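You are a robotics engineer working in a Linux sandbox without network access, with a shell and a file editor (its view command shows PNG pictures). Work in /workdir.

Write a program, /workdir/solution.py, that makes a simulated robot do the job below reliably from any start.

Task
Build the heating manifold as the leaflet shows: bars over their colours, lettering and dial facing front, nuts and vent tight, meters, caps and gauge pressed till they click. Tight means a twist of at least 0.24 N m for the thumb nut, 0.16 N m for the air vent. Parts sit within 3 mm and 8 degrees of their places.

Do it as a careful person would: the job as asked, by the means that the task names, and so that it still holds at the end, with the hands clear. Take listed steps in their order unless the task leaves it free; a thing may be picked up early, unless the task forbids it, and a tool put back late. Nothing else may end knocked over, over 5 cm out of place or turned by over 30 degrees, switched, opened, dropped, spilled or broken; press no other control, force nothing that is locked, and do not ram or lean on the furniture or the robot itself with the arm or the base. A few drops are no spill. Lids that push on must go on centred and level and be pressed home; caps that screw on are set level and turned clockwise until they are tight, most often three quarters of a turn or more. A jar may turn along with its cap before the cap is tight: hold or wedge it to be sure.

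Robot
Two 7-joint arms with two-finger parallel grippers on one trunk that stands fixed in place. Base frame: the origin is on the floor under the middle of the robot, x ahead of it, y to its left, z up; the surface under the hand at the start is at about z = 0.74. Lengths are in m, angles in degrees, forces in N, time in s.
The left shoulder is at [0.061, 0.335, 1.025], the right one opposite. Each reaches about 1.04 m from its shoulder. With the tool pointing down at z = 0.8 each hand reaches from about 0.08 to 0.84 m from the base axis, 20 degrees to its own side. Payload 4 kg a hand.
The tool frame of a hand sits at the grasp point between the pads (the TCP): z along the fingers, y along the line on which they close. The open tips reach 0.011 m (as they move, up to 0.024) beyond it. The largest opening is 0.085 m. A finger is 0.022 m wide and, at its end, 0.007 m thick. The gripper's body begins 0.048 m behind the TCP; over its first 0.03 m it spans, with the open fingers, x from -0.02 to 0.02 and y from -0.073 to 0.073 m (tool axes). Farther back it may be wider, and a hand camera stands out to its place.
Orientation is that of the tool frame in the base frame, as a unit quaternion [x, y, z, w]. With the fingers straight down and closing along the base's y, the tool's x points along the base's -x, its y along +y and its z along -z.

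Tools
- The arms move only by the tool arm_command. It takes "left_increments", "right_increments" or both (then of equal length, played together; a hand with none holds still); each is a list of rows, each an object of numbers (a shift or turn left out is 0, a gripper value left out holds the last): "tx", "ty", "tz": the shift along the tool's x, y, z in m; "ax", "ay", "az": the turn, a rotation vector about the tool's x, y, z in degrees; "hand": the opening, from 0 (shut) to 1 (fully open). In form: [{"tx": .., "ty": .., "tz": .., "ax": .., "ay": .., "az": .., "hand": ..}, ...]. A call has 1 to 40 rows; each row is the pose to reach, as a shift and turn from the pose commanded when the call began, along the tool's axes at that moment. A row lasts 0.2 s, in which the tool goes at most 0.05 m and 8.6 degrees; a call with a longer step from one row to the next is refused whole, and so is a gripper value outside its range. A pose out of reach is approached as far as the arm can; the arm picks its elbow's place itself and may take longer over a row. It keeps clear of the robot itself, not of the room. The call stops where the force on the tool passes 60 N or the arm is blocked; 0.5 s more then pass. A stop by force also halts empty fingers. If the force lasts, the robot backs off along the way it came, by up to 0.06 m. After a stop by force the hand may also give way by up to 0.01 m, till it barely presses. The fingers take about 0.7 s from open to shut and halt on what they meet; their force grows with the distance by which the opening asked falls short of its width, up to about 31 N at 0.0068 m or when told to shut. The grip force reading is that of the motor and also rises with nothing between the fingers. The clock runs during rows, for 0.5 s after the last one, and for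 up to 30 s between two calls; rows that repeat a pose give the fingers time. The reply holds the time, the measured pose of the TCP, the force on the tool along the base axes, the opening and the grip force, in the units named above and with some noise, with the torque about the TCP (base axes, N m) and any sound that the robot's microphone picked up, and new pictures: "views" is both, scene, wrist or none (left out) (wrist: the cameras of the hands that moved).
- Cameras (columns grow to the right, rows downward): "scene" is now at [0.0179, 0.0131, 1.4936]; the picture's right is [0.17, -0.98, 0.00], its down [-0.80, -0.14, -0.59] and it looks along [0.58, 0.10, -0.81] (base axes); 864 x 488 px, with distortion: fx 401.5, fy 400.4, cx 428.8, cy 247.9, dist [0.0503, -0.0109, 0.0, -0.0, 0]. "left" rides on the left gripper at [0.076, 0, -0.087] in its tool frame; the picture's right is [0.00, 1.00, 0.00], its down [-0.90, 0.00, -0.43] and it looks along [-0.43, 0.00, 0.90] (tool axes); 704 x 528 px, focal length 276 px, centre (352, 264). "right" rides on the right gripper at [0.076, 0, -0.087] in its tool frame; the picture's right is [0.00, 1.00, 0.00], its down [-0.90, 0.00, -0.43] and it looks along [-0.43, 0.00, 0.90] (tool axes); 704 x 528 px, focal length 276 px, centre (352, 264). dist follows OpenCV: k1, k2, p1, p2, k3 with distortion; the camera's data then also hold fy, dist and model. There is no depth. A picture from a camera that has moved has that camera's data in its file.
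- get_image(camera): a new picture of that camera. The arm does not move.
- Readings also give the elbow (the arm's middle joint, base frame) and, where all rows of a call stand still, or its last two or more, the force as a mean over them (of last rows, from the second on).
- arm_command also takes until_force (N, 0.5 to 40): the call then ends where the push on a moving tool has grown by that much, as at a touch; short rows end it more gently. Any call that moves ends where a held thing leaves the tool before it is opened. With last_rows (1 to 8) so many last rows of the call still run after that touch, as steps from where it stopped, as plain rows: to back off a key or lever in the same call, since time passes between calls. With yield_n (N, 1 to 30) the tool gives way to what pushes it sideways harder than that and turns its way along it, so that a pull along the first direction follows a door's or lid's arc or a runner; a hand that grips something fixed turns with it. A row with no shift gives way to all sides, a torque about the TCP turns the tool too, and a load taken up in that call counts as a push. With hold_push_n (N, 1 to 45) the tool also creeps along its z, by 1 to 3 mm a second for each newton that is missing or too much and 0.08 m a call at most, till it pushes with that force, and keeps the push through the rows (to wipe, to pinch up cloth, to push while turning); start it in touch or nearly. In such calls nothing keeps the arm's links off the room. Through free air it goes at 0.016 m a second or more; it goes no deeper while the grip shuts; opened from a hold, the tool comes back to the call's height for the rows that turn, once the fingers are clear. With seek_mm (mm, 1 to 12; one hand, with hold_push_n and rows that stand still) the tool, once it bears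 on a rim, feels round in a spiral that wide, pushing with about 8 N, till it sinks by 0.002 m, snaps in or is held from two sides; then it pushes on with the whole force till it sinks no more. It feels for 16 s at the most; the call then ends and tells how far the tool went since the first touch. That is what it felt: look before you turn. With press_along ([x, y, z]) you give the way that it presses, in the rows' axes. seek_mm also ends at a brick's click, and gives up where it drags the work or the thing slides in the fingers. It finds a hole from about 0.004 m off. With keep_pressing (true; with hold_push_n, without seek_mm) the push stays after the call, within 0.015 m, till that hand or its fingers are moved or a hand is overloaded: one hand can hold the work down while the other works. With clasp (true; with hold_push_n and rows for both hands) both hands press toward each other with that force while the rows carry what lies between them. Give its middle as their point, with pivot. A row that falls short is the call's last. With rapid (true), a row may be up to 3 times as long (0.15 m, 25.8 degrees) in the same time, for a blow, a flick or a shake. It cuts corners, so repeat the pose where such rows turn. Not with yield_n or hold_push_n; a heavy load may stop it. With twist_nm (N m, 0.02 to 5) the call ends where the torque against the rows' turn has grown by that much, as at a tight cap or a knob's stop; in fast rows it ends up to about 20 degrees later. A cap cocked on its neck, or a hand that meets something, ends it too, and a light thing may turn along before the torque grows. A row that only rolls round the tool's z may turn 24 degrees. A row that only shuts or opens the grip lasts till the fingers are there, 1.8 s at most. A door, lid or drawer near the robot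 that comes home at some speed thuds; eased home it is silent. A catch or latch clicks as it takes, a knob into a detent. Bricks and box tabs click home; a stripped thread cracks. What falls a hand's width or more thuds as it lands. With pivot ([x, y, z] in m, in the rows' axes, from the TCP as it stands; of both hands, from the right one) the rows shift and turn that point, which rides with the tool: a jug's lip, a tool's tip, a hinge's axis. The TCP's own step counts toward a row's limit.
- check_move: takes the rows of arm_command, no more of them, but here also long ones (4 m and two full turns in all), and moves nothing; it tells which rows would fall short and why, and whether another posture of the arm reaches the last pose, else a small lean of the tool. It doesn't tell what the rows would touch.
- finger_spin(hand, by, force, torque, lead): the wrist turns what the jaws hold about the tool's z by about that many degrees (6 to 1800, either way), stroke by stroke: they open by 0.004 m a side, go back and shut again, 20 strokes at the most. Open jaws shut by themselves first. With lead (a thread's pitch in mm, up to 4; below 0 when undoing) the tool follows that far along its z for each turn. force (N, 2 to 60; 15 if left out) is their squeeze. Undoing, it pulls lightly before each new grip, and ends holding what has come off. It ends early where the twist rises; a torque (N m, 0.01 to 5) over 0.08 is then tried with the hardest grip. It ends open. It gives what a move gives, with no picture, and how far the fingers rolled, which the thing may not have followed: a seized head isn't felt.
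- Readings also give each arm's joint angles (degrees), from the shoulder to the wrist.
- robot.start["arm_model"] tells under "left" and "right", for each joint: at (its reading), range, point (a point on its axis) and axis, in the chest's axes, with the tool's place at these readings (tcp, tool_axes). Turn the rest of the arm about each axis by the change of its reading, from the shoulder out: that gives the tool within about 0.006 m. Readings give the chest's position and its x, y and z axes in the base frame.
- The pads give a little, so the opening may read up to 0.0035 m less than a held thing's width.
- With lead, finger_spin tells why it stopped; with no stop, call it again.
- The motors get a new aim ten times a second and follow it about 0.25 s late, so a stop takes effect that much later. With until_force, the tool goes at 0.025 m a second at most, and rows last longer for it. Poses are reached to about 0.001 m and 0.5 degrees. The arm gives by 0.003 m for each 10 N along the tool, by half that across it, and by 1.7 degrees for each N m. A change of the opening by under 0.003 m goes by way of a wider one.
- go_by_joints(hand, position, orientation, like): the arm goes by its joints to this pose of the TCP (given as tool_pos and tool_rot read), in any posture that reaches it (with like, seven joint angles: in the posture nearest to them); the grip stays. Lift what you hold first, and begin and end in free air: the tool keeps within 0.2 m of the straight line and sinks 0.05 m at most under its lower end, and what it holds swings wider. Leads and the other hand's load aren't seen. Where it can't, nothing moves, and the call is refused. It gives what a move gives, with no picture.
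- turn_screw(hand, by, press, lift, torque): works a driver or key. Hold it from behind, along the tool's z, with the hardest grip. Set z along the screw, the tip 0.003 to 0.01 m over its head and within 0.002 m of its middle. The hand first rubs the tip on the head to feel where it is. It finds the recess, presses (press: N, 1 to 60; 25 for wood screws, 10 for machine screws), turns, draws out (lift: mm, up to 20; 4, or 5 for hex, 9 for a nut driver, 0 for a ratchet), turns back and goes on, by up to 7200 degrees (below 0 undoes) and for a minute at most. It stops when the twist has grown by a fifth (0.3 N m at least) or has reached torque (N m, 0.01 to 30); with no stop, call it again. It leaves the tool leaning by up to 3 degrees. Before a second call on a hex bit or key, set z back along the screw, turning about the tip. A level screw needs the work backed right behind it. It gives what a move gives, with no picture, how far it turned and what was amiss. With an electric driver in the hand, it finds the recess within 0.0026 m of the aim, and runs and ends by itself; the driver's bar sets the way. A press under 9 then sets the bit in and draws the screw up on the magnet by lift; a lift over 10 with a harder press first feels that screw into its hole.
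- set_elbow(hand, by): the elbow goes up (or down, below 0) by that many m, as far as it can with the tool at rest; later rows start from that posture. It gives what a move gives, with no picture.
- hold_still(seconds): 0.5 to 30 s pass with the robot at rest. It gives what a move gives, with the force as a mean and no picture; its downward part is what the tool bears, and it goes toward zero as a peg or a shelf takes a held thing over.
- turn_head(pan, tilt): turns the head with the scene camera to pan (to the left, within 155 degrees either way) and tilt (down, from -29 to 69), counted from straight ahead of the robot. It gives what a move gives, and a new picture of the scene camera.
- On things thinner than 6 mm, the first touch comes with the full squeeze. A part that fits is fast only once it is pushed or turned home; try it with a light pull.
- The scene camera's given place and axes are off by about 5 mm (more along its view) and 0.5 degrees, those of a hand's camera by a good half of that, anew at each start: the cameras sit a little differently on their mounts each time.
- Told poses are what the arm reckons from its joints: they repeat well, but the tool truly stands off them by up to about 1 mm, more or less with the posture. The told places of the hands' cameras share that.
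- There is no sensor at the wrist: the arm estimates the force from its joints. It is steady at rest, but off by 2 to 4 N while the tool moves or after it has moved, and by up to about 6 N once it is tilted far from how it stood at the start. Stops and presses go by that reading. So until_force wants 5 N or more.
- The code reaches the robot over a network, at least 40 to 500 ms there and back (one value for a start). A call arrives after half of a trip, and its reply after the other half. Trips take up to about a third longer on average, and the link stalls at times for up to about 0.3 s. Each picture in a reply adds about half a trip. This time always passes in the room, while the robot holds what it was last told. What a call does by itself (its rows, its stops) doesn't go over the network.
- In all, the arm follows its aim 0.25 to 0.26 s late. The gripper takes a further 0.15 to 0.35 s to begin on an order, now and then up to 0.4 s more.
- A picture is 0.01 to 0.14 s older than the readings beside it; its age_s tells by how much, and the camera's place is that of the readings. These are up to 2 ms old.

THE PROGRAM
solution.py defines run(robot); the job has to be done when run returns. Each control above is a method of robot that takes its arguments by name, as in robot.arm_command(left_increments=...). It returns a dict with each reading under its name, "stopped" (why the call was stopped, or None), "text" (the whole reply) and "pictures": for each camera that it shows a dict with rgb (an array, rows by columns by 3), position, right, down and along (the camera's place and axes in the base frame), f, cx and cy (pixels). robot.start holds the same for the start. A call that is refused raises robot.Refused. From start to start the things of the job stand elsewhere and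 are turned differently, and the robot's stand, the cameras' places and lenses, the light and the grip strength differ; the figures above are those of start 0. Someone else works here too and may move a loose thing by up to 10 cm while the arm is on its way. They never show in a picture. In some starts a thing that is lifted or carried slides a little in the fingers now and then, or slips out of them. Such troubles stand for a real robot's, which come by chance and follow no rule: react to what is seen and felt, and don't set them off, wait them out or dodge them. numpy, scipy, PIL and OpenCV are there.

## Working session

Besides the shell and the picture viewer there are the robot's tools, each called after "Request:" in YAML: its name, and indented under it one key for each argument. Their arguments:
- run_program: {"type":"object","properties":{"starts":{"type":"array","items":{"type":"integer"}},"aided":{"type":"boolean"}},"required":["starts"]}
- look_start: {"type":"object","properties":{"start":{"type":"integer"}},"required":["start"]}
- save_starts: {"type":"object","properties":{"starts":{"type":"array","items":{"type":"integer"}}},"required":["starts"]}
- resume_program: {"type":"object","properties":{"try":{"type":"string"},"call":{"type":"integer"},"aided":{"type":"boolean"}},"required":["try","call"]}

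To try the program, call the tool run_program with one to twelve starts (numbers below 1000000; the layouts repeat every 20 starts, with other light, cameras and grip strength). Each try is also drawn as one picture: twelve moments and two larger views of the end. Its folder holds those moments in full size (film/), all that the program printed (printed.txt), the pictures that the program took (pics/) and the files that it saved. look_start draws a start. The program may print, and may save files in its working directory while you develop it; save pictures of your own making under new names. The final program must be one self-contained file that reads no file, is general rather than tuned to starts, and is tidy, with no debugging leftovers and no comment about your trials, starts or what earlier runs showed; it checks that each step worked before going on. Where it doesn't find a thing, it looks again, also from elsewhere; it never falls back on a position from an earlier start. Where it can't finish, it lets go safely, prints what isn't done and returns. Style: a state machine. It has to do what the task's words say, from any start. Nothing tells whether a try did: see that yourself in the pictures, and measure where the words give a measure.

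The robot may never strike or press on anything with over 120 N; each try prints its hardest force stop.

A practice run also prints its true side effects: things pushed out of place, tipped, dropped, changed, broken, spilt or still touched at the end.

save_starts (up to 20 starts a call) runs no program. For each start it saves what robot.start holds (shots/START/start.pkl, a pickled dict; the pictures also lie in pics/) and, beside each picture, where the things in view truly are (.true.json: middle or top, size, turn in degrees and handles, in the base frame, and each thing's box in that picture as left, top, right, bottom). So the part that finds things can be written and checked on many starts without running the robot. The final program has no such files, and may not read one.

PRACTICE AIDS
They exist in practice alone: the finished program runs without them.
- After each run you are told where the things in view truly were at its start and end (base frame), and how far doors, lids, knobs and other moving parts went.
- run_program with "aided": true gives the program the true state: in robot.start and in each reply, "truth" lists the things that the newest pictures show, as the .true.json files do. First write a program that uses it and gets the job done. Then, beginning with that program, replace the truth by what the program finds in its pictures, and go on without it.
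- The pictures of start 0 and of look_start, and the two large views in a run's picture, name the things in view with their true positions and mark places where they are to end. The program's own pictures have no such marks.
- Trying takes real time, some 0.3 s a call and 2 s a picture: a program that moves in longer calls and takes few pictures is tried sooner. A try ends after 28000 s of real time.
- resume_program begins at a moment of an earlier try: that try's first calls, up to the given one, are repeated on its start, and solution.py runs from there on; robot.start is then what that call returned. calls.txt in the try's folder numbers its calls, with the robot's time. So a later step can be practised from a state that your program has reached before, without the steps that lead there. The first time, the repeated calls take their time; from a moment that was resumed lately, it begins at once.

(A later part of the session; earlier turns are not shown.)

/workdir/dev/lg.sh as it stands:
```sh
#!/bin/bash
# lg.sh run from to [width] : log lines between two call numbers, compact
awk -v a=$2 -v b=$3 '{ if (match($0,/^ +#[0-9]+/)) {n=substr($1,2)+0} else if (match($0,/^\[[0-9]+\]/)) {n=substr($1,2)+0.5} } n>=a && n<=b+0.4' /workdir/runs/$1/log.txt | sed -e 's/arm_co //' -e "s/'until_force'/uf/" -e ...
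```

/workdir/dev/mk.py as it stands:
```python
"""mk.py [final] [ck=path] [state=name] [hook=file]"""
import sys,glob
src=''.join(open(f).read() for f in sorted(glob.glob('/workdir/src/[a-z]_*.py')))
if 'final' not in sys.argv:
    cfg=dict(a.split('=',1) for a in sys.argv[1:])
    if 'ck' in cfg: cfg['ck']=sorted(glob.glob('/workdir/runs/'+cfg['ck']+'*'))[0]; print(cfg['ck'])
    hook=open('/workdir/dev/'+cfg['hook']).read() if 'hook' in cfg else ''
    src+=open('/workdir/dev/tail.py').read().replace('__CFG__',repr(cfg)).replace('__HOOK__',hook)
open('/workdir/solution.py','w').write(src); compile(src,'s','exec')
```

```bash
cd /workdir; bash dev/lg.sh 028_start403 55 200 170
```

```text
[61] choose red bar
plan red bar left red bar [710.4,402.3,788.9,89.5,104] hand yaw 93 lean 1 RELAY red bar[397.6,175.1,782,14.9,0] cpu 0.0
[61] approach red bar
T manifold bracket [408,132,789,-165,0]
T red manifold bar [722,404,787,-87,108]
T blue manifold bar [658,397,780,-87,0]
T clamp strap [650,27,748,42,0]
T clamp strap [438,393,748,-42,0]
T red lock collar [421,-117,752,107,0]
T valve insert [498,-84,755,162,0]
T red lock collar [657,-513,752,167,0]
T valve insert [621,-91,755,92,0]
T red lock collar [388,-434,752,-59,0]
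T valve insert [566,-434,755,-85,0]
T thumb nut [581,332,749,-94,0]
T thumb nut [464,291,749,-79,0]
T flow meter [722,-233,775,-85,0]
T blue valve cap [564,-247,759,-97,0]
T flow meter [727,-292,775,-85,0]
#62 t151 set_el l n0 {'by': 0.3} -> [722.1,403.4,943.7] w85.2 F[-0.8,-0.9,0.9] g0 T0.01 j3,7 17,-101 ey313   
#63 t154 l n9 -> [728.6,405,914.9] w85.2 F[0.1,-0.9,3.4] g0 T0.1 j3,7 1,-43 ey360   
#64 t156 l n9 -> [733.6,405.4,884.8] w85.2 F[0.4,-1.3,1.3] g0 T0.0 j3,7 -18,21 ey438   
#65 t159 l n10 -> [740.2,406.2,880.1] w85.2 F[1,0.2,1.8] g0 T0.08 j3,7 -19,85 ey399   
#66 t160 l n3 pic -> [740.4,405.6,848.6] w85.2 F[0.8,-2.3,0.9] g0 T0.21 j3,7 -19,88 ey396   
match red bar [-0.6,-0.1,0,-1.1]
plan red bar left red bar [710.4,402.9,789.1,93.9,104] hand yaw 94 lean -0 RELAY red bar[397.6,175.1,782,14.9,0] cpu 0.2
[66] grasp red bar
#67 t162 l n1 -> [740.6,405.8,848.9] w51.2 F[1.1,-2.7,0.7] g0 T0.15 j3,7 -19,88 ey397   
#68 t164 l n2 -> [731.6,407.4,829.8] w51.2 F[2.6,-1.2,0.8] g0 T0.2 j3,7 -19,89 ey401   
#69 t165 l n5 {uf: 12} -> [729.2,407.2,813.1] w51.2 F[0.8,-1.1,2.2] g0 T0.13 j3,7 -19,88 ey403   
#70 t167 l n1 -> [729.6,407.3,814] w33.6 F[2.4,0.3,4.3] g29 T-0.01 j3,7 -19,89 ey402   
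T red manifold bar [723,403,805,-86,100]
#71 t169 l n4 -> [729.4,406.2,834.7] w32.0 F[1.4,-0.6,-5.4] g27 T-0.07 j3,7 -19,89 ey401   
[71] set_down red bar
T red manifold bar [513,264,833,-29,87]
#72 t173 l n14 -> [510.2,265.3,863.6] w32.0 F[0.8,-1.5,-6.1] g27 T0.06 j3,7 -8,7 ey312   
T red manifold bar [400,168,850,15,66]
#73 t175 l n9 -> [400.3,156.9,878] w32.0 F[2.4,-1.5,-5.7] g26 T0.34 j3,7 6,-59 ey164   
T red manifold bar [395,179,844,15,38]
#74 t177 l n4 -> [398.7,156.5,863.8] w32.0 F[1.6,-1.5,-5.1] g26 T0.31 j3,7 10,-63 ey61   
T red manifold bar [395,182,845,15,34]
#75 t178 l n1 pic -> [399.3,157.6,862.9] w32.0 F[1.4,-1,-6.5] g26 T0.31 j3,7 11,-63 ey50   
fit follow_slide d [-0,-0,1.8,0,0.1] at [394.6,174.9,850.5] q0.59
fit follow_slide d [-0.1,-0.1,-0.6,-0,0] at [395.1,172.9,846.9] q0.18
fit follow_slide d [-0.8,-0.1,1,-0,1.1] at [394,174.1,840.9] q0.13
fit follow_slide d [-0.5,-0.3,-0.9,-0,0.6] at [394.7,172.7,837.1] q0.25
fit follow_slide d [2.5,0,0.9,0,0.6] at [391.4,173.2,850.9] q0.49
fit follow_slide d [-1,0,0.1,0,1.5] at [399.9,174.8,851.3] q0.51
T red manifold bar [395,181,817,15,34]
#76 t180 l n4 -> [398.6,157,835] w32.0 F[0.6,0.5,-5] g26 T0.23 j3,7 11,-64 ey42   
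T red manifold bar [396,180,806,15,34]
#77 t182 l n8 {uf: 8} -> [399.4,156,824.3] w32.0 F[0.1,-4.2,-5.4] g26 T-0.07 j3,7 11,-64 ey39 @ 7 : TOUCH  
T red manifold bar [398,178,802,15,30]
#78 t190 l n5 {'hold_push_n': 12,'seek_mm': 4,'press_along': [0,0.85,0.53],'views': 'wrist'} -> [402.5,153.5,818.7] w32.0 F[0.9,2.7,-2] g26 T0.14 j3,7 11,-64 ey33 @ 5 : i
fit follow_slide d [-0.2,-0.1,0.9,0,2] at [397,170.4,807.6] q0.61
fit follow_slide d [-0.7,-0.1,-0.4,-0,1.5] at [396.8,169.1,803.3] q0.17
fit follow_slide d [0.2,0.3,-1,0,2.9] at [397.9,168.7,798.2] q0.15
fit follow_slide d [0.4,-0.1,0.2,-0,0.1] at [397.8,169.9,793] q0.15
fit follow_slide d [1.4,-0.1,0.9,-0,1.8] at [392.8,169,807.8] q0.53
fit follow_slide d [-1.1,-0.1,0.4,-0,1.6] at [402,171.4,807.8] q0.51
#79 t192 l n1 -> [402.5,153.5,818.8] w50.8 F[0.9,0.4,1] g0 T0.17 j3,7 11,-64 ey34   
#80 t193 l n3 -> [406.7,138.7,827] w50.8 F[0.5,-1.4,0.1] g0 T-0.04 j3,7 11,-63 ey31   
#81 t195 l n4 -> [407.1,139.2,859] w50.8 F[0.4,-1.2,-0.8] g0 T0.07 j3,7 12,-62 ey37   
#82 t197 l n1 pic -> [407.1,139.2,858.8] w85.2 F[0.5,-1.3,-0.5] g0 T0.05 j3,7 12,-62 ey37   
[82] choose red bar
plan red bar left red bar [397.6,175.1,782,14.9,0] hand yaw 15 lean 0  cpu 0.0
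[82] approach red bar
#83 t199 l n5 -> [406.6,139,881.4] w85.2 F[0,-1.3,1.1] g0 T0.05 j3,7 10,-61 ey90   
#84 t200 l n4 -> [408,139.3,881] w85.2 F[-0.1,-1.6,1.7] g0 T0.04 j3,7 6,-56 ey183   
#85 t203 l n10 -> [403.2,151.1,881.1] w85.2 F[-1.3,-1.1,1.7] g0 T0.02 j3,7 -9,-8 ey255   
#86 t206 l n9 -> [400.9,163.2,881.1] w85.2 F[1.1,-2.8,2.3] g0 T0.14 j3,7 -30,59 ey324   
#87 t207 set_el l n0 {'by': 0.3} -> [401.1,163.3,881.4] w85.2 F[1.1,-2.5,3.4] g0 T0.16 j3,7 -14,69 ey295   
#88 t210 l n9 pic -> [397.4,174.8,874.3] w85.2 F[0.8,-2,1.5] g0 T0.05 j3,7 -29,123 ey328   
match red bar None
#89 t212 set_el l n0 {'by': 0.3} -> [397.4,174.9,874.6] w85.2 F[0.8,-1.5,1.8] g0 T0.02 j3,7 -16,131 ey301   
#90 t213 l n3 pic -> [397.9,174.9,925.3] w85.2 F[-0.5,-0.7,-0.2] g0 T-0.01 j3,7 -18,133 ey312   
match red bar None
>> red bar: the red bar is not where it was
plan red bar left red bar [397.6,175.1,782,14.9,0] hand yaw 15 lean 0  cpu 0.2
[90] choose red bar
[90] search red bar
#91 t216 l n9 -> [397.6,175.1,914.1] w85.2 F[0.1,-0.5,1.8] g0 T0.11 j3,7 -6,79 ey291   
#92 t218 l n9 -> [397.6,175,904.2] w85.2 F[0.7,-0.6,2.9] g0 T0.1 j3,7 9,23 ey263   
#93 t220 l n3 pic -> [397.2,175.2,901.6] w85.2 F[-1.3,-1.2,2.1] g0 T0.08 j3,7 13,7 ey255   
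#94 t224 l n10 -> [398.4,175.1,902] w85.2 F[0.1,-0.7,1.9] g0 T0.12 j3,7 -3,63 ey282   
#95 t226 l n6 pic -> [396.6,175.1,901] w85.2 F[-0.4,-0.8,1.5] g0 T-0.05 j3,7 -10,96 ey294   
>> hunt 130 red bar s0.67  [398,178,802] 30
lacking ['red bar'] missing [] leaflet [786.2,6.9] datum [np.float64(1.2),np.float64(0.1)] cpu 6.1
[95] examine red bar
#96 t232 l n3 pic -> [398.9,178,962.4] w85.2 F[-1.6,-1.7,0.9] g0 T-0.02 j3,7 -10,97 ey308   
#97 t236 l n10 -> [398.3,177.9,961.3] w85.2 F[-0.4,-2.6,1.9] g0 T-0.06 j3,7 -0,38 ey294   
#98 t238 l n6 pic -> [398.2,177.7,962.2] w85.2 F[-2.2,-3,1.9] g0 T-0.06 j3,7 5,2 ey287   
#99 t242 l n10 -> [398.2,178.2,961.9] w85.2 F[-0.5,-1.6,1.9] g0 T-0.03 j3,7 15,-58 ey274   
#100 t244 l n6 pic -> [398.4,178.1,961.6] w85.2 F[0.4,-1.3,1.4] g0 T0.15 j3,7 24,-92 ey262   
>> hunt 30 red bar s0.79  [398,177,802] 30
lacking [] missing [] leaflet [786.2,6.9] datum [np.float64(1.2),np.float64(0.1)] cpu 7.7
red bar [400,171.5,791.8,14.8,30.2]
[100] choose red bar
plan red bar left red bar [400,171.5,791.8,14.8,30.2] hand yaw 195 lean -0  cpu 0.0
[100] approach red bar
#101 t253 l n11 -> [387.5,216.4,881.6] w85.2 F[-0.2,-1,2.6] g0 T0.0 j3,7 -11,4 ey348   
#102 t254 l n2 pic -> [387.4,214.6,871.7] w85.2 F[0.3,-1.3,2.4] g0 T0.12 j3,7 -26,30 ey410   
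match red bar [-0.2,1,0,0.1]
plan red bar left red bar [399.5,172.3,791.3,14.9,30.2] hand yaw 195 lean -0  cpu 0.1
[102] grasp red bar
#103 t256 l n1 -> [387.5,214.9,871.7] w55.2 F[0.9,-1.2,2.4] g0 T0.04 j3,7 -26,30 ey410   
#104 t257 l n2 -> [389.3,207.2,854] w55.2 F[0.9,-1.7,1.6] g0 T0.21 j3,7 -28,33 ey422   
#105 t260 l n9 {uf: 12} -> [395.7,187.5,820.1] w55.2 F[2.6,-0.7,1.4] g0 T-0.01 j3,7 -34,38 ey442   
#106 t262 l n1 -> [395.8,188,820] w32.0 F[1.5,-0.1,1.1] g30 T0.03 j3,7 -34,38 ey442   
T red manifold bar [399,177,825,15,30]
#107 t263 l n4 -> [396.8,187.1,842.5] w32.0 F[-0.1,-0.6,-5.7] g30 T-0.06 j3,7 -30,33 ey419   
[107] carry red bar
#108 t265 set_el l n0 {'by': 0.3} -> [395.6,187.9,841.9] w32.0 F[1.5,-1,-5.5] g30 T-0.05 j3,7 -29,34 ey418   
T red manifold bar [395,180,880,-23,12]
#109 t268 l n11 -> [397.4,184,900.1] w32.0 F[1.2,-2.2,-2.7] g30 T0.1 j3,7 -10,15 ey322   
T red manifold bar [394,181,816,-85,6]
#110 t271 l n9 -> [397.3,181,842.2] w32.0 F[-0.5,-0.1,-4.6] g30 T0.06 j3,7 -21,53 ey315   
T red manifold bar [396,177,878,-147,2]
#111 t273 l n9 -> [397,175.8,904.2] w32.0 F[-1.1,-1.6,-5.9] g30 T0.07 j3,7 -39,102 ey349   
#112 t275 set_el l n0 {'by': 0.3} -> [396.8,175.4,904.3] w32.0 F[-0.6,-1.1,-5.5] g30 T0.13 j3,7 -28,108 ey326   
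T red manifold bar [396,175,841,-165,0]
#113 t276 l n5 pic -> [396.1,175.1,866.4] w32.0 F[0.5,-1.5,-6.4] g30 T0.14 j3,7 -31,121 ey332   
fit follow_slide d [0.2,-0.2,5.4,-0,0.8] at [395.8,174.9,840.5] q0.81
fit follow_slide d [0.3,-0.2,0.6,-0,0.7] at [395.8,174.9,840.3] q0.82
fit follow_slide d [0.2,-0.2,-4.2,-0,0.7] at [395.9,174.9,840.2] q0.82
fit follow_slide d [2.5,-0.2,-2.4,-0,3.3] at [393.6,174.3,833.3] q0.49
fit follow_slide d [0.4,-0.1,0.1,-0,3.2] at [401.4,176.5,845.8] q0.26
fit follow_slide d [-1.9,0.2,1.8,0,1.6] at [392,174.3,844.2] q0.38
fit track d [-0.1,-0.4,0,-0.1,0] at [409.1,132,740] q0.78
[113] seat red bar
T red manifold bar [398,175,820,-165,0]
#114 t278 l n3 -> [399,175.6,846] w32.0 F[0.3,-2.2,-5.4] g30 T0.11 j3,7 -30,120 ey330   
T red manifold bar [397,176,794,-165,0]
#115 t282 l n12 {uf: 8} -> [397.7,175.7,820.2] w32.0 F[1.3,-0.8,-1.9] g30 T0.15 j3,7 -28,118 ey323 @ 12 : TOUCH  
[115] release red bar
#116 t283 l n1 -> [397.8,175.7,820.3] w55.6 F[1.6,-1.6,1.6] g0 T0.05 j3,7 -28,118 ey323   
#117 t285 l n6 -> [398.6,175.8,860.7] w55.6 F[0.6,-0.9,-1.6] g0 T-0.13 j3,7 -32,122 ey336   
#118 t286 set_el l n0 {'by': 0.3} -> [398.3,175.7,860.3] w55.6 F[1.2,-0.8,-0.4] g0 T0.04 j3,7 -22,128 ey313   
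#119 t288 l n2 -> [398.1,176.1,876.1] w55.6 F[0.5,-0.7,0.4] g0 T-0.12 j3,7 -23,129 ey317   
#120 t289 l n1 pic -> [398.1,175.9,876] w85.2 F[0.7,-1.3,0.7] g0 T-0.07 j3,7 -23,129 ey317   
[120] inspect red bar
match red bar [-0.1,0.2,-0.3,0.1]
```

View /workdir/runs/028_start403/film.png

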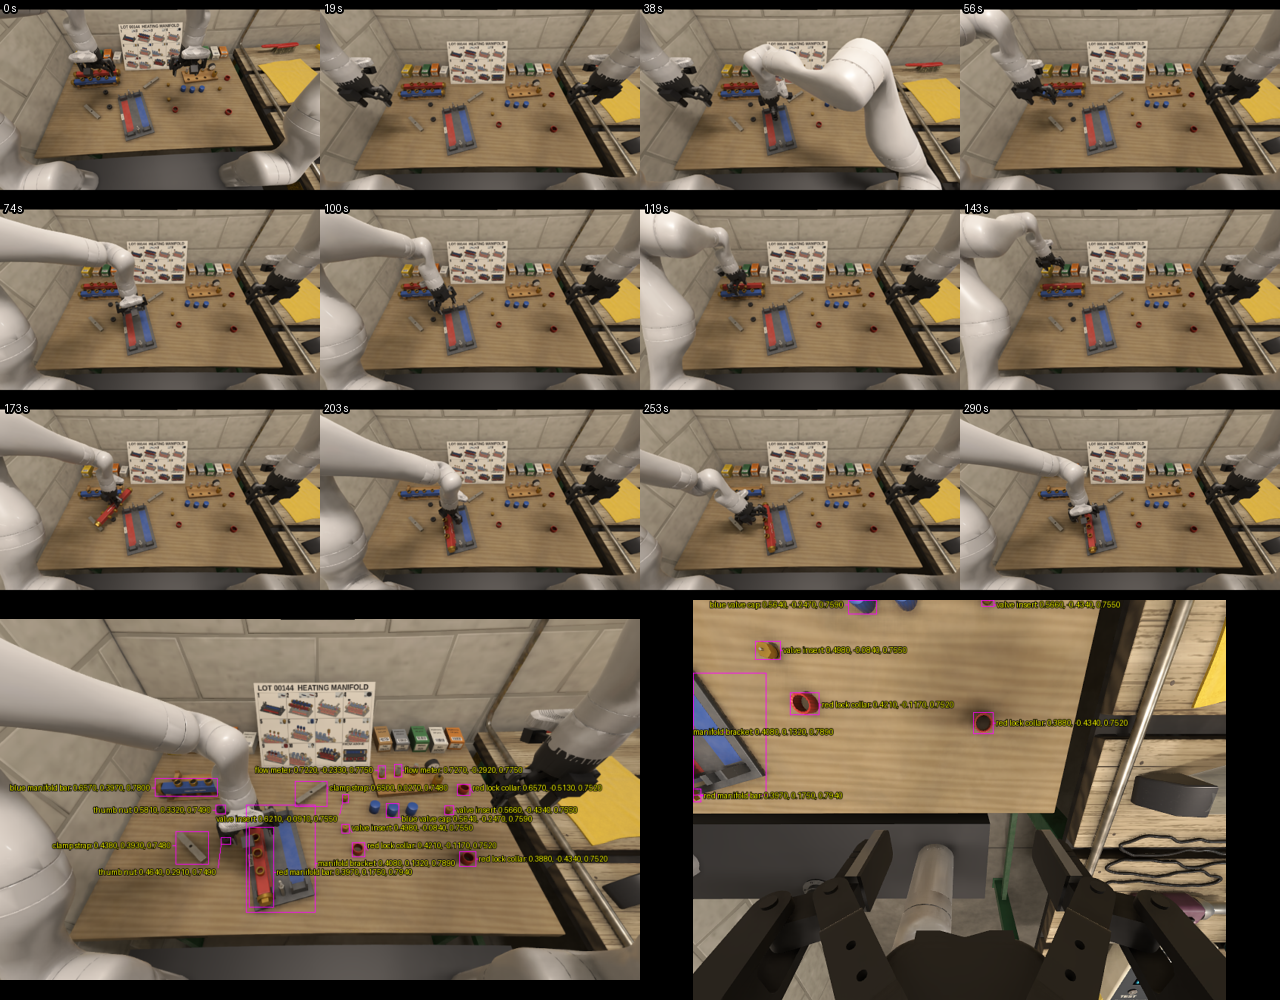

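```bash
cd /workdir; ls runs/026_start309/ck | tr '\n' ' '; bash dev/lg.sh 026_start309 48 58 150 | grep -v "^T [^b]" | tail -30
```

```text
0000_choose.pk 0000_survey.pk 0007_calibrate.pk 0023_approach.pk 0023_choose.pk 0025_grasp.pk 0030_carry.pk 0033_seat.pk 0035_release.pk 0040_approach.pk 0040_choose.pk 0040_inspect.pk 0042_grasp.pk 0047_carry.pk 0050_recover.pk 0053_choose.pk 0053_search.pk 0055_examine.pk 0059_choose.pk 0059_search.pk 0062_examine.pk 0066_choose.pk 0066_search.pk 0069_choose.pk 0069_search.pk 0072_choose.pk 0072_search.pk 0074_choose.pk 0074_search.pk 0077_choose.pk 0077_search.pk 0079_examine.pk 0082_choose.pk 0082_search.pk 0086_choose.pk 0086_search.pk 0089_choose.pk #48 t150 set_el l n0 {'by': 0.3} -> [674.8,395.1,822.1] w32.0 F[-2.6,2.8,-6.8] g44 T-0.19 j3,7 13,-77 ey338   
T blue manifold bar [643,364,773,-106,89]
#49 t153 l n8 -> [636.6,342.7,841.5] w38.5 F[-0.7,1.9,0.3] g0 T-0.05 j3,7 5,-53 ey328   
#50 t155 l n1 -> [636.8,342.9,841.7] w0.0 F[-0.2,2.4,0.7] g35 T-0.08 j3,7 5,-53 ey328   
>> HOOK drop blue bar [648,366,824]
>> blue bar: slip
[50] recover blue bar
#51 t156 l n1 -> [636.8,342.9,841.7] w0.0 F[0,2.3,0.6] g36 T-0.1 j3,7 5,-53 ey328   
#52 t157 l n2 -> [637.2,343,856.7] w0.0 F[-0.8,2.1,0.5] g35 T-0.22 j3,7 6,-53 ey328   
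#53 t159 l n1 pic -> [637.2,343,856.2] w85.3 F[-0.3,2.5,1.1] g0 T-0.21 j3,7 6,-53 ey328   
[53] choose blue bar
[53] search blue bar
#54 t163 l n12 pic -> [636.8,343,901.2] w85.3 F[-1.5,2.7,0.5] g0 T-0.3 j3,7 -10,-7 ey369   
#55 t168 l n16 pic -> [637,342.8,901.1] w85.3 F[-2.3,2.2,0.2] g0 T-0.12 j3,7 -44,91 ey493   
>> hunt 130 blue bar s0.63  [643,365,773] 81
lacking ['blue bar'] missing [] leaflet [793.2,39.6] datum [np.float64(1.1),np.float64(-0.7)] cpu 4.6
[55] examine blue bar
#56 t174 set_el l n0 {'by': 0.3} -> [636.9,342.7,901.3] w85.3 F[-3,1.3,1.6] g0 T0.02 j3,7 -10,108 ey408   
#57 t176 l n3 pic -> [642.6,365.3,852.9] w85.3 F[-1.4,1.1,2.9] g0 T0.16 j3,7 -10,110 ey424   
#58 t182 l n21 pic -> [643.5,364.9,854.6] w85.3 F[-1.4,2.2,2.3] g0 T-0.17 j3,7 21,18 ey292   
```

```bash
cd /workdir; python3 dev/mk.py ck=026_start309/ck/0055_examine until=blue_bar
```

```text
/workdir/runs/026_start309/ck/0055_examine.pk
```

Request:
resume_program:
  try: "026_start309"
  call: 55
  aided: true

```text
start 309: the program ran to its end; ended at 276 s after 42 calls; force stops 0; side effects: none; picture: runs/029_start309/film.png
truly, at the start (base frame, m): manifold bracket middle [0.549, 0.049, 0.789], turned 67.0 degrees; red manifold bar middle [0.746, 0.395, 0.78], turned -90.0 degrees; blue manifold bar middle [0.674, 0.395, 0.78], turned -90.0 degrees; clamp strap middle [0.513, 0.555, 0.748], turned -165.0 degrees; clamp strap middle [0.551, 0.315, 0.748], turned -24.0 degrees; red lock collar middle [0.371, -0.285, 0.752], turned 170.0 degrees; valve insert middle [0.715, 0.07, 0.755], turned 141.0 degrees; red lock collar middle [0.83, -0.231, 0.752], turned -81.0 degrees; valve insert middle [0.734, -0.081, 0.755], turned -19.0 degrees; red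 lock collar middle [0.469, -0.393, 0.752], turned -8.0 degrees; valve insert middle [0.83, -0.282, 0.755], turned 29.0 degrees; thumb nut middle [0.433, 0.456, 0.749], turned -77.0 degrees; thumb nut middle [0.455, 0.352, 0.749], turned -103.0 degrees; flow meter middle [0.733, -0.201, 0.775], turned -96.0 degrees; blue valve cap middle [0.505, -0.172, 0.759], turned -57.0 degrees; flow meter middle [0.726, -0.261, 0.775], turned -96.0 degrees
truly, at the end (base frame, m): manifold bracket middle [0.549, 0.049, 0.789], turned 67.0 degrees; red manifold bar middle [0.59, 0.031, 0.794], turned 67.0 degrees; blue manifold bar middle [0.508, 0.067, 0.794], turned 67.0 degrees; clamp strap middle [0.513, 0.555, 0.748], turned -165.0 degrees; clamp strap middle [0.551, 0.315, 0.748], turned -24.0 degrees; red lock collar middle [0.371, -0.285, 0.752], turned 170.0 degrees; valve insert middle [0.715, 0.07, 0.755], turned 141.0 degrees; red lock collar middle [0.83, -0.231, 0.752], turned -81.0 degrees; valve insert middle [0.734, -0.081, 0.755], turned -19.0 degrees; red lock collar middle [0.469, -0.393, 0.752], turned -8.0 degrees; valve insert middle [0.83, -0.282, 0.755], turned 29.0 degrees; thumb nut middle [0.433, 0.456, 0.749], turned -77.0 degrees; thumb nut middle [0.455, 0.352, 0.749], turned -103.0 degrees; flow meter middle [0.733, -0.201, 0.775], turned -96.0 degrees; blue valve cap middle [0.505, -0.172, 0.759], turned -57.0 degrees; flow meter middle [0.726, -0.261, 0.775], turned -96.0 degrees
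```

```bash
cd /workdir; bash dev/lg.sh 029_start309 55 200 170 | grep -v "^T [^b]" | grep -v "^T blue v"
```

```text
[55] examine blue bar
T blue manifold bar [643,364,773,-106,89]
#56 t170 set_el l n0 {'by': 0.3} -> [636.7,342.4,901.4] w85.3 F[-1.5,2.1,-0.7] g0 T-0.04 j3,7 -10,108 ey409   
#57 t171 l n2 pic -> [642.9,365.1,933.2] w85.3 F[-0.1,1.8,0.9] g0 T-0.11 j3,7 -10,107 ey417   
#58 t175 l n10 -> [642.9,365.3,932.4] w85.3 F[-1.2,2,1.2] g0 T-0.12 j3,7 5,52 ey360   
#59 t177 l n6 pic -> [643.5,364.4,933.6] w85.3 F[-3.5,3,2.1] g0 T-0.2 j3,7 20,13 ey299   
#60 t181 l n10 -> [643.4,364.8,932.3] w85.3 F[-0.5,2.2,1.9] g0 T-0.16 j3,7 46,-52 ey200   
#61 t183 set_el l n0 {'by': 0.3} -> [643.4,365,932.5] w85.3 F[-1,3.6,2.8] g0 T-0.23 j3,7 18,-67 ey271   
#62 t186 l n6 pic -> [642.9,364.4,932.8] w85.3 F[-1.4,2.9,1.4] g0 T-0.11 j3,7 27,-98 ey249   
>> hunt 30 blue bar s0.72  [643,364,771] 84
lacking [] missing [] leaflet [793.2,39.6] datum [np.float64(1.1),np.float64(-0.7)] cpu 6.5
blue bar [654,361.3,770.3,-145.4,84.5]
[62] choose blue bar
plan blue bar left blue bar [654,361.3,770.3,-145.4,84.5] hand yaw 254 lean -5 RELAY blue bar[745.8,394.6,768,90.1,0] cpu 0.0
[62] approach blue bar
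#63 t193 set_el l n0 {'by': 0.3} -> [642.9,364.6,932.6] w85.3 F[-0.1,1.6,0.8] g0 T-0.06 j3,7 17,-103 ey274   
#64 t195 l n8 pic -> [644.8,361.8,836.1] w85.3 F[-2.1,3.2,2.8] g0 T0.21 j3,7 5,-75 ey323   
match blue bar [-0.6,0.5,-0,-1.4]
plan blue bar left blue bar [654.2,361.9,770.9,-153.1,84.5] hand yaw 254 lean -6 RELAY blue bar[745.8,394.6,768,90.1,0] cpu 0.1
[64] grasp blue bar
#65 t197 l n1 -> [644.7,361.9,836.4] w51.1 F[-1.8,3,1.5] g0 T0.23 j3,7 5,-75 ey324   
#66 t199 l n2 -> [643.5,362.6,818.1] w51.1 F[-1.2,2.3,1.3] g0 T0.08 j3,7 6,-76 ey316   
#67 t200 l n5 {uf: 12} -> [641.9,365.5,799.7] w51.1 F[-1.9,2.7,2.8] g0 T-0.13 j3,7 6,-75 ey319   
#68 t203 l n1 -> [641.5,365.3,800.3] w32.8 F[-0.4,1.5,2] g44 T-0.14 j3,7 6,-75 ey319   
T blue manifold bar [641,365,794,-106,88]
#69 t204 l n4 -> [641.4,365.6,821.4] w32.4 F[-0.4,2.2,-6.1] g42 T-0.16 j3,7 6,-75 ey319   
[69] set_down blue bar
T blue manifold bar [647,374,813,-164,89]
#70 t207 l n11 -> [648.4,375.5,841.1] w32.4 F[-0.3,2.7,-6.2] g41 T-0.18 j3,7 -11,-23 ey378   
T blue manifold bar [655,386,821,128,91]
#71 t210 l n10 -> [657.8,384.7,848.7] w32.4 F[-0.8,1,-4.9] g41 T-0.23 j3,7 -29,41 ey445   
#72 t212 set_el l n0 {'by': 0.3} -> [657.9,384.6,848.6] w32.4 F[0.2,2.2,-6.6] g41 T-0.04 j3,7 -14,50 ey405   
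T blue manifold bar [726,395,855,90,93]
#73 t215 l n9 -> [728.2,391.3,882.1] w32.4 F[-0.4,1.2,-4.1] g41 T-0.09 j3,7 -22,88 ey410   
T blue manifold bar [751,395,867,91,35]
#74 t222 go_by_ l n0 -> [729.2,391.7,883.3] w32.4 F[-0.5,0.7,-3.9] g41 T-0.24 j3,7 -14,100 ey429   
T blue manifold bar [751,396,822,91,35]
#75 t224 l n3 pic -> [729.4,392,838] w32.4 F[-1.2,1.8,-3] g41 T-0.34 j3,7 -14,102 ey435   
fit follow_slide d [-0.5,-0.1,0.6,-0,0.6] at [746.4,392.7,826.4] q0.57
fit follow_slide d [-0.6,-0,-1.4,0,0.2] at [744.6,392.8,822.4] q0.20
fit follow_slide d [1.3,-0,1,-0,0.6] at [746.7,390.9,816.1] q0.13
fit follow_slide d [0.7,0,-0.4,0,1] at [745.5,391.5,811.8] q0.12
fit follow_slide d [-1.2,-0.1,0.5,-0,0.5] at [746.3,399.4,826.5] q0.51
fit follow_slide d [1.1,-0.1,0.5,-0,0.7] at [746.3,385.1,826.4] q0.47
T blue manifold bar [751,396,804,91,35]
#76 t226 l n3 -> [729.6,392.1,821] w32.4 F[-1.4,1.5,-1.7] g41 T-0.38 j3,7 -13,102 ey436   
T blue manifold bar [751,395,787,91,34]
#77 t229 l n9 {uf: 8} -> [729,391.5,802.8] w32.4 F[0.1,1.3,1.4] g41 T-0.39 j3,7 -13,101 ey444   
T blue manifold bar [744,395,784,91,15]
#78 t232 l n1 -> [728.9,391.6,802.2] w50.8 F[-1.4,2.2,1.2] g1 T-0.53 j3,7 -13,101 ey444   
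#79 t233 l n3 -> [714.5,391.5,811.4] w50.8 F[1.2,1.2,3.3] g0 T-0.55 j3,7 -13,101 ey443   
#80 t235 l n6 -> [713.7,391,856.3] w50.8 F[-0.3,0.6,1.8] g0 T-0.48 j3,7 -14,100 ey433   
#81 t237 l n1 pic -> [713.7,391,856.2] w85.3 F[-0.3,0.4,1.8] g0 T-0.46 j3,7 -14,100 ey433   
[81] choose blue bar
plan blue bar left blue bar [745.8,394.6,768,90.1,0] hand yaw 90 lean 0  cpu 0.0
[81] approach blue bar
#82 t239 l n3 -> [714.2,390.9,906.8] w85.3 F[-1,2.3,0] g0 T-0.52 j3,7 -15,99 ey426   
#83 t246 go_by_ l n0 -> [714.5,391,906.8] w85.3 F[0.3,2.3,0.1] g0 T0.04 j3,7 6,98 ey356   
#84 t247 l n3 pic -> [745.6,394.6,860.6] w85.3 F[-1.9,1.5,1.6] g0 T-0.12 j3,7 6,97 ey362   
match blue bar None
#85 t249 l n3 pic -> [745,394.2,911] w85.3 F[0,3.3,-0.1] g0 T-0.1 j3,7 6,97 ey363   
match blue bar [0.1,-0.9,-0,0.8]
plan blue bar left blue bar [746.7,394.7,768,90.9,0] hand yaw 91 lean 0  cpu 0.1
[85] grasp blue bar
#86 t251 l n1 -> [745.2,394.1,910.5] w55.1 F[-0.2,3.2,0.4] g0 T-0.01 j3,7 6,97 ey363   
#87 t253 l n5 -> [747,394.6,840.5] w55.1 F[-0.5,2.2,2.1] g0 T0.03 j3,7 5,96 ey362   
#88 t256 l n9 {uf: 12} -> [746.9,395.1,800.8] w55.1 F[-0.9,2.3,2.4] g0 T0.19 j3,7 5,96 ey363   
T blue manifold bar [746,395,780,91,0]
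#89 t257 l n1 -> [746.3,395.1,800] w32.0 F[-2.2,2.5,2.8] g44 T0.15 j3,7 5,97 ey363   
T blue manifold bar [747,395,803,91,0]
#90 t259 l n4 -> [746.8,395.3,822.5] w32.0 F[-1.4,1.9,-5.7] g44 T-0.07 j3,7 5,96 ey363   
[90] carry blue bar
T blue manifold bar [508,64,842,68,0]
#91 t264 l n18 pic -> [508.4,64.8,865.7] w32.0 F[0.9,2.9,-4.3] g44 T0.17 j3,7 -1,81 ey205   
fit follow_slide d [0.2,0.1,4.3,-0,0.6] at [508.2,64.7,841] q0.81
fit follow_slide d [0,0.1,-0.4,-0,0.7] at [508.3,64.8,840.7] q0.83
fit follow_slide d [0,0.1,-5.3,-0,0.6] at [508.3,64.8,840.6] q0.81
fit follow_slide d [0.5,-0,1.5,-0,1.8] at [508.3,64.4,828.8] q0.28
fit follow_slide d [-0,0,0.9,0,3.4] at [510.7,70.4,844.4] q0.30
fit follow_slide d [-3,-0.1,1,0,3] at [507.3,62,844.3] q0.41
fit track d [0.5,0.1,0.3,-0.1,0] at [548.6,49.2,740.2] q0.66
[91] seat blue bar
T blue manifold bar [508,67,820,67,1]
#92 t266 l n4 -> [507.7,67.7,843.4] w32.0 F[-0.6,2.4,-4.6] g44 T0.11 j3,7 -1,83 ey201   
T blue manifold bar [508,67,794,67,0]
#93 t269 l n12 {uf: 8} -> [507.5,67,817.6] w32.0 F[-2.1,2.7,-4.7] g44 T-0.14 j3,7 -0,82 ey193   
[93] release blue bar
#94 t270 l n1 -> [507.6,67.2,816.7] w55.4 F[-1.6,2.5,0.4] g0 T-0.03 j3,7 -1,83 ey195   
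#95 t273 l n6 -> [507.6,67.4,857.8] w55.4 F[0.1,1.7,-1] g0 T-0.28 j3,7 -1,82 ey206   
#96 t274 l n2 -> [508,67.1,872.6] w55.4 F[-2,2.2,-1.2] g0 T-0.17 j3,7 -1,82 ey210   
#97 t276 l n1 pic -> [508,67.1,872.4] w85.3 F[-1.4,3,-0.7] g0 T-0.17 j3,7 -1,82 ey209   
[97] inspect blue bar
match blue bar [-0.1,-0.6,-0.9,0]
```

```bash
cd /workdir; cat dev/fl.sh; for s in 401 402 404 407 410 411; do echo == $s; grep -n ">>" runs/027_start$s/log.txt | cut -c1-140; done
```

```text
#!/bin/bash
# fl.sh run from to : truth, plans and messages between two calls
bash /workdir/dev/lg.sh $1 $2 $3 170 | awk '/^\[[0-9]+\]/{n=$1; st=$2} /^#/{n=$1} /^T |^>>|^plan/{ if ($0!=last) print n, $0; last=$0 } /^\[[0-9]+\] (search|drag|set_down|regrip)/{printf "%s%s ", $2, $1}' | sed -e 's/cpu.*//' -e 's/hand yaw //' -e 's/; the commanded.*//' -e 's/\.[0-9]\([],]\)/\1/g' -e 's/manifold //' -e 's/plan [a-z ]*[0-9]* \(left\|right\)/plan \1/' | awk '{k=$0; sub(/^[^ ]* /,"",k); if (k!=last) print; last=k}' | cut -c1-${4:-150}
== 401
411:>> insert 2: stopped in row 8 (right hand): the held thing left the tool; the commanded pose is now the measured one
432:>> insert 2: the fingers are 0 mm apart, and not on the part
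442:>> insert 2: the insert on its side is not where it was
999:>> The manifold is built.
== 402
458:>> insert 3: stopped in row 18 (right hand): the held thing left the tool; the commanded pose is now the measured one
961:>> The manifold is built.
== 404
808:>> collar 2: the collar is not where it was
911:>> The manifold is built.
== 407
145:>> strap 1: the fingers are 0 mm apart, and not on the part
155:>> strap 1: the strap is not where it was
916:>> The manifold is built.
== 410
83:>> red bar: stopped in row 7 (left hand): the held thing left the tool; the commanded pose is now the measured one
94:>> hunt 130 red bar s0.97  [789, 290, 779] 0
102:>> hunt 30 red bar s1.00  [789, 290, 778] 0
422:>> insert 1: the insert is not where it was
429:>> hunt 130 insert s0.46  [698, -186, 812] 12
947:>> The manifold is built.
== 411
418:>> insert 2: the insert is not where it was
426:>> insert 2: the insert is not where it was
899:>> The manifold is built.
```

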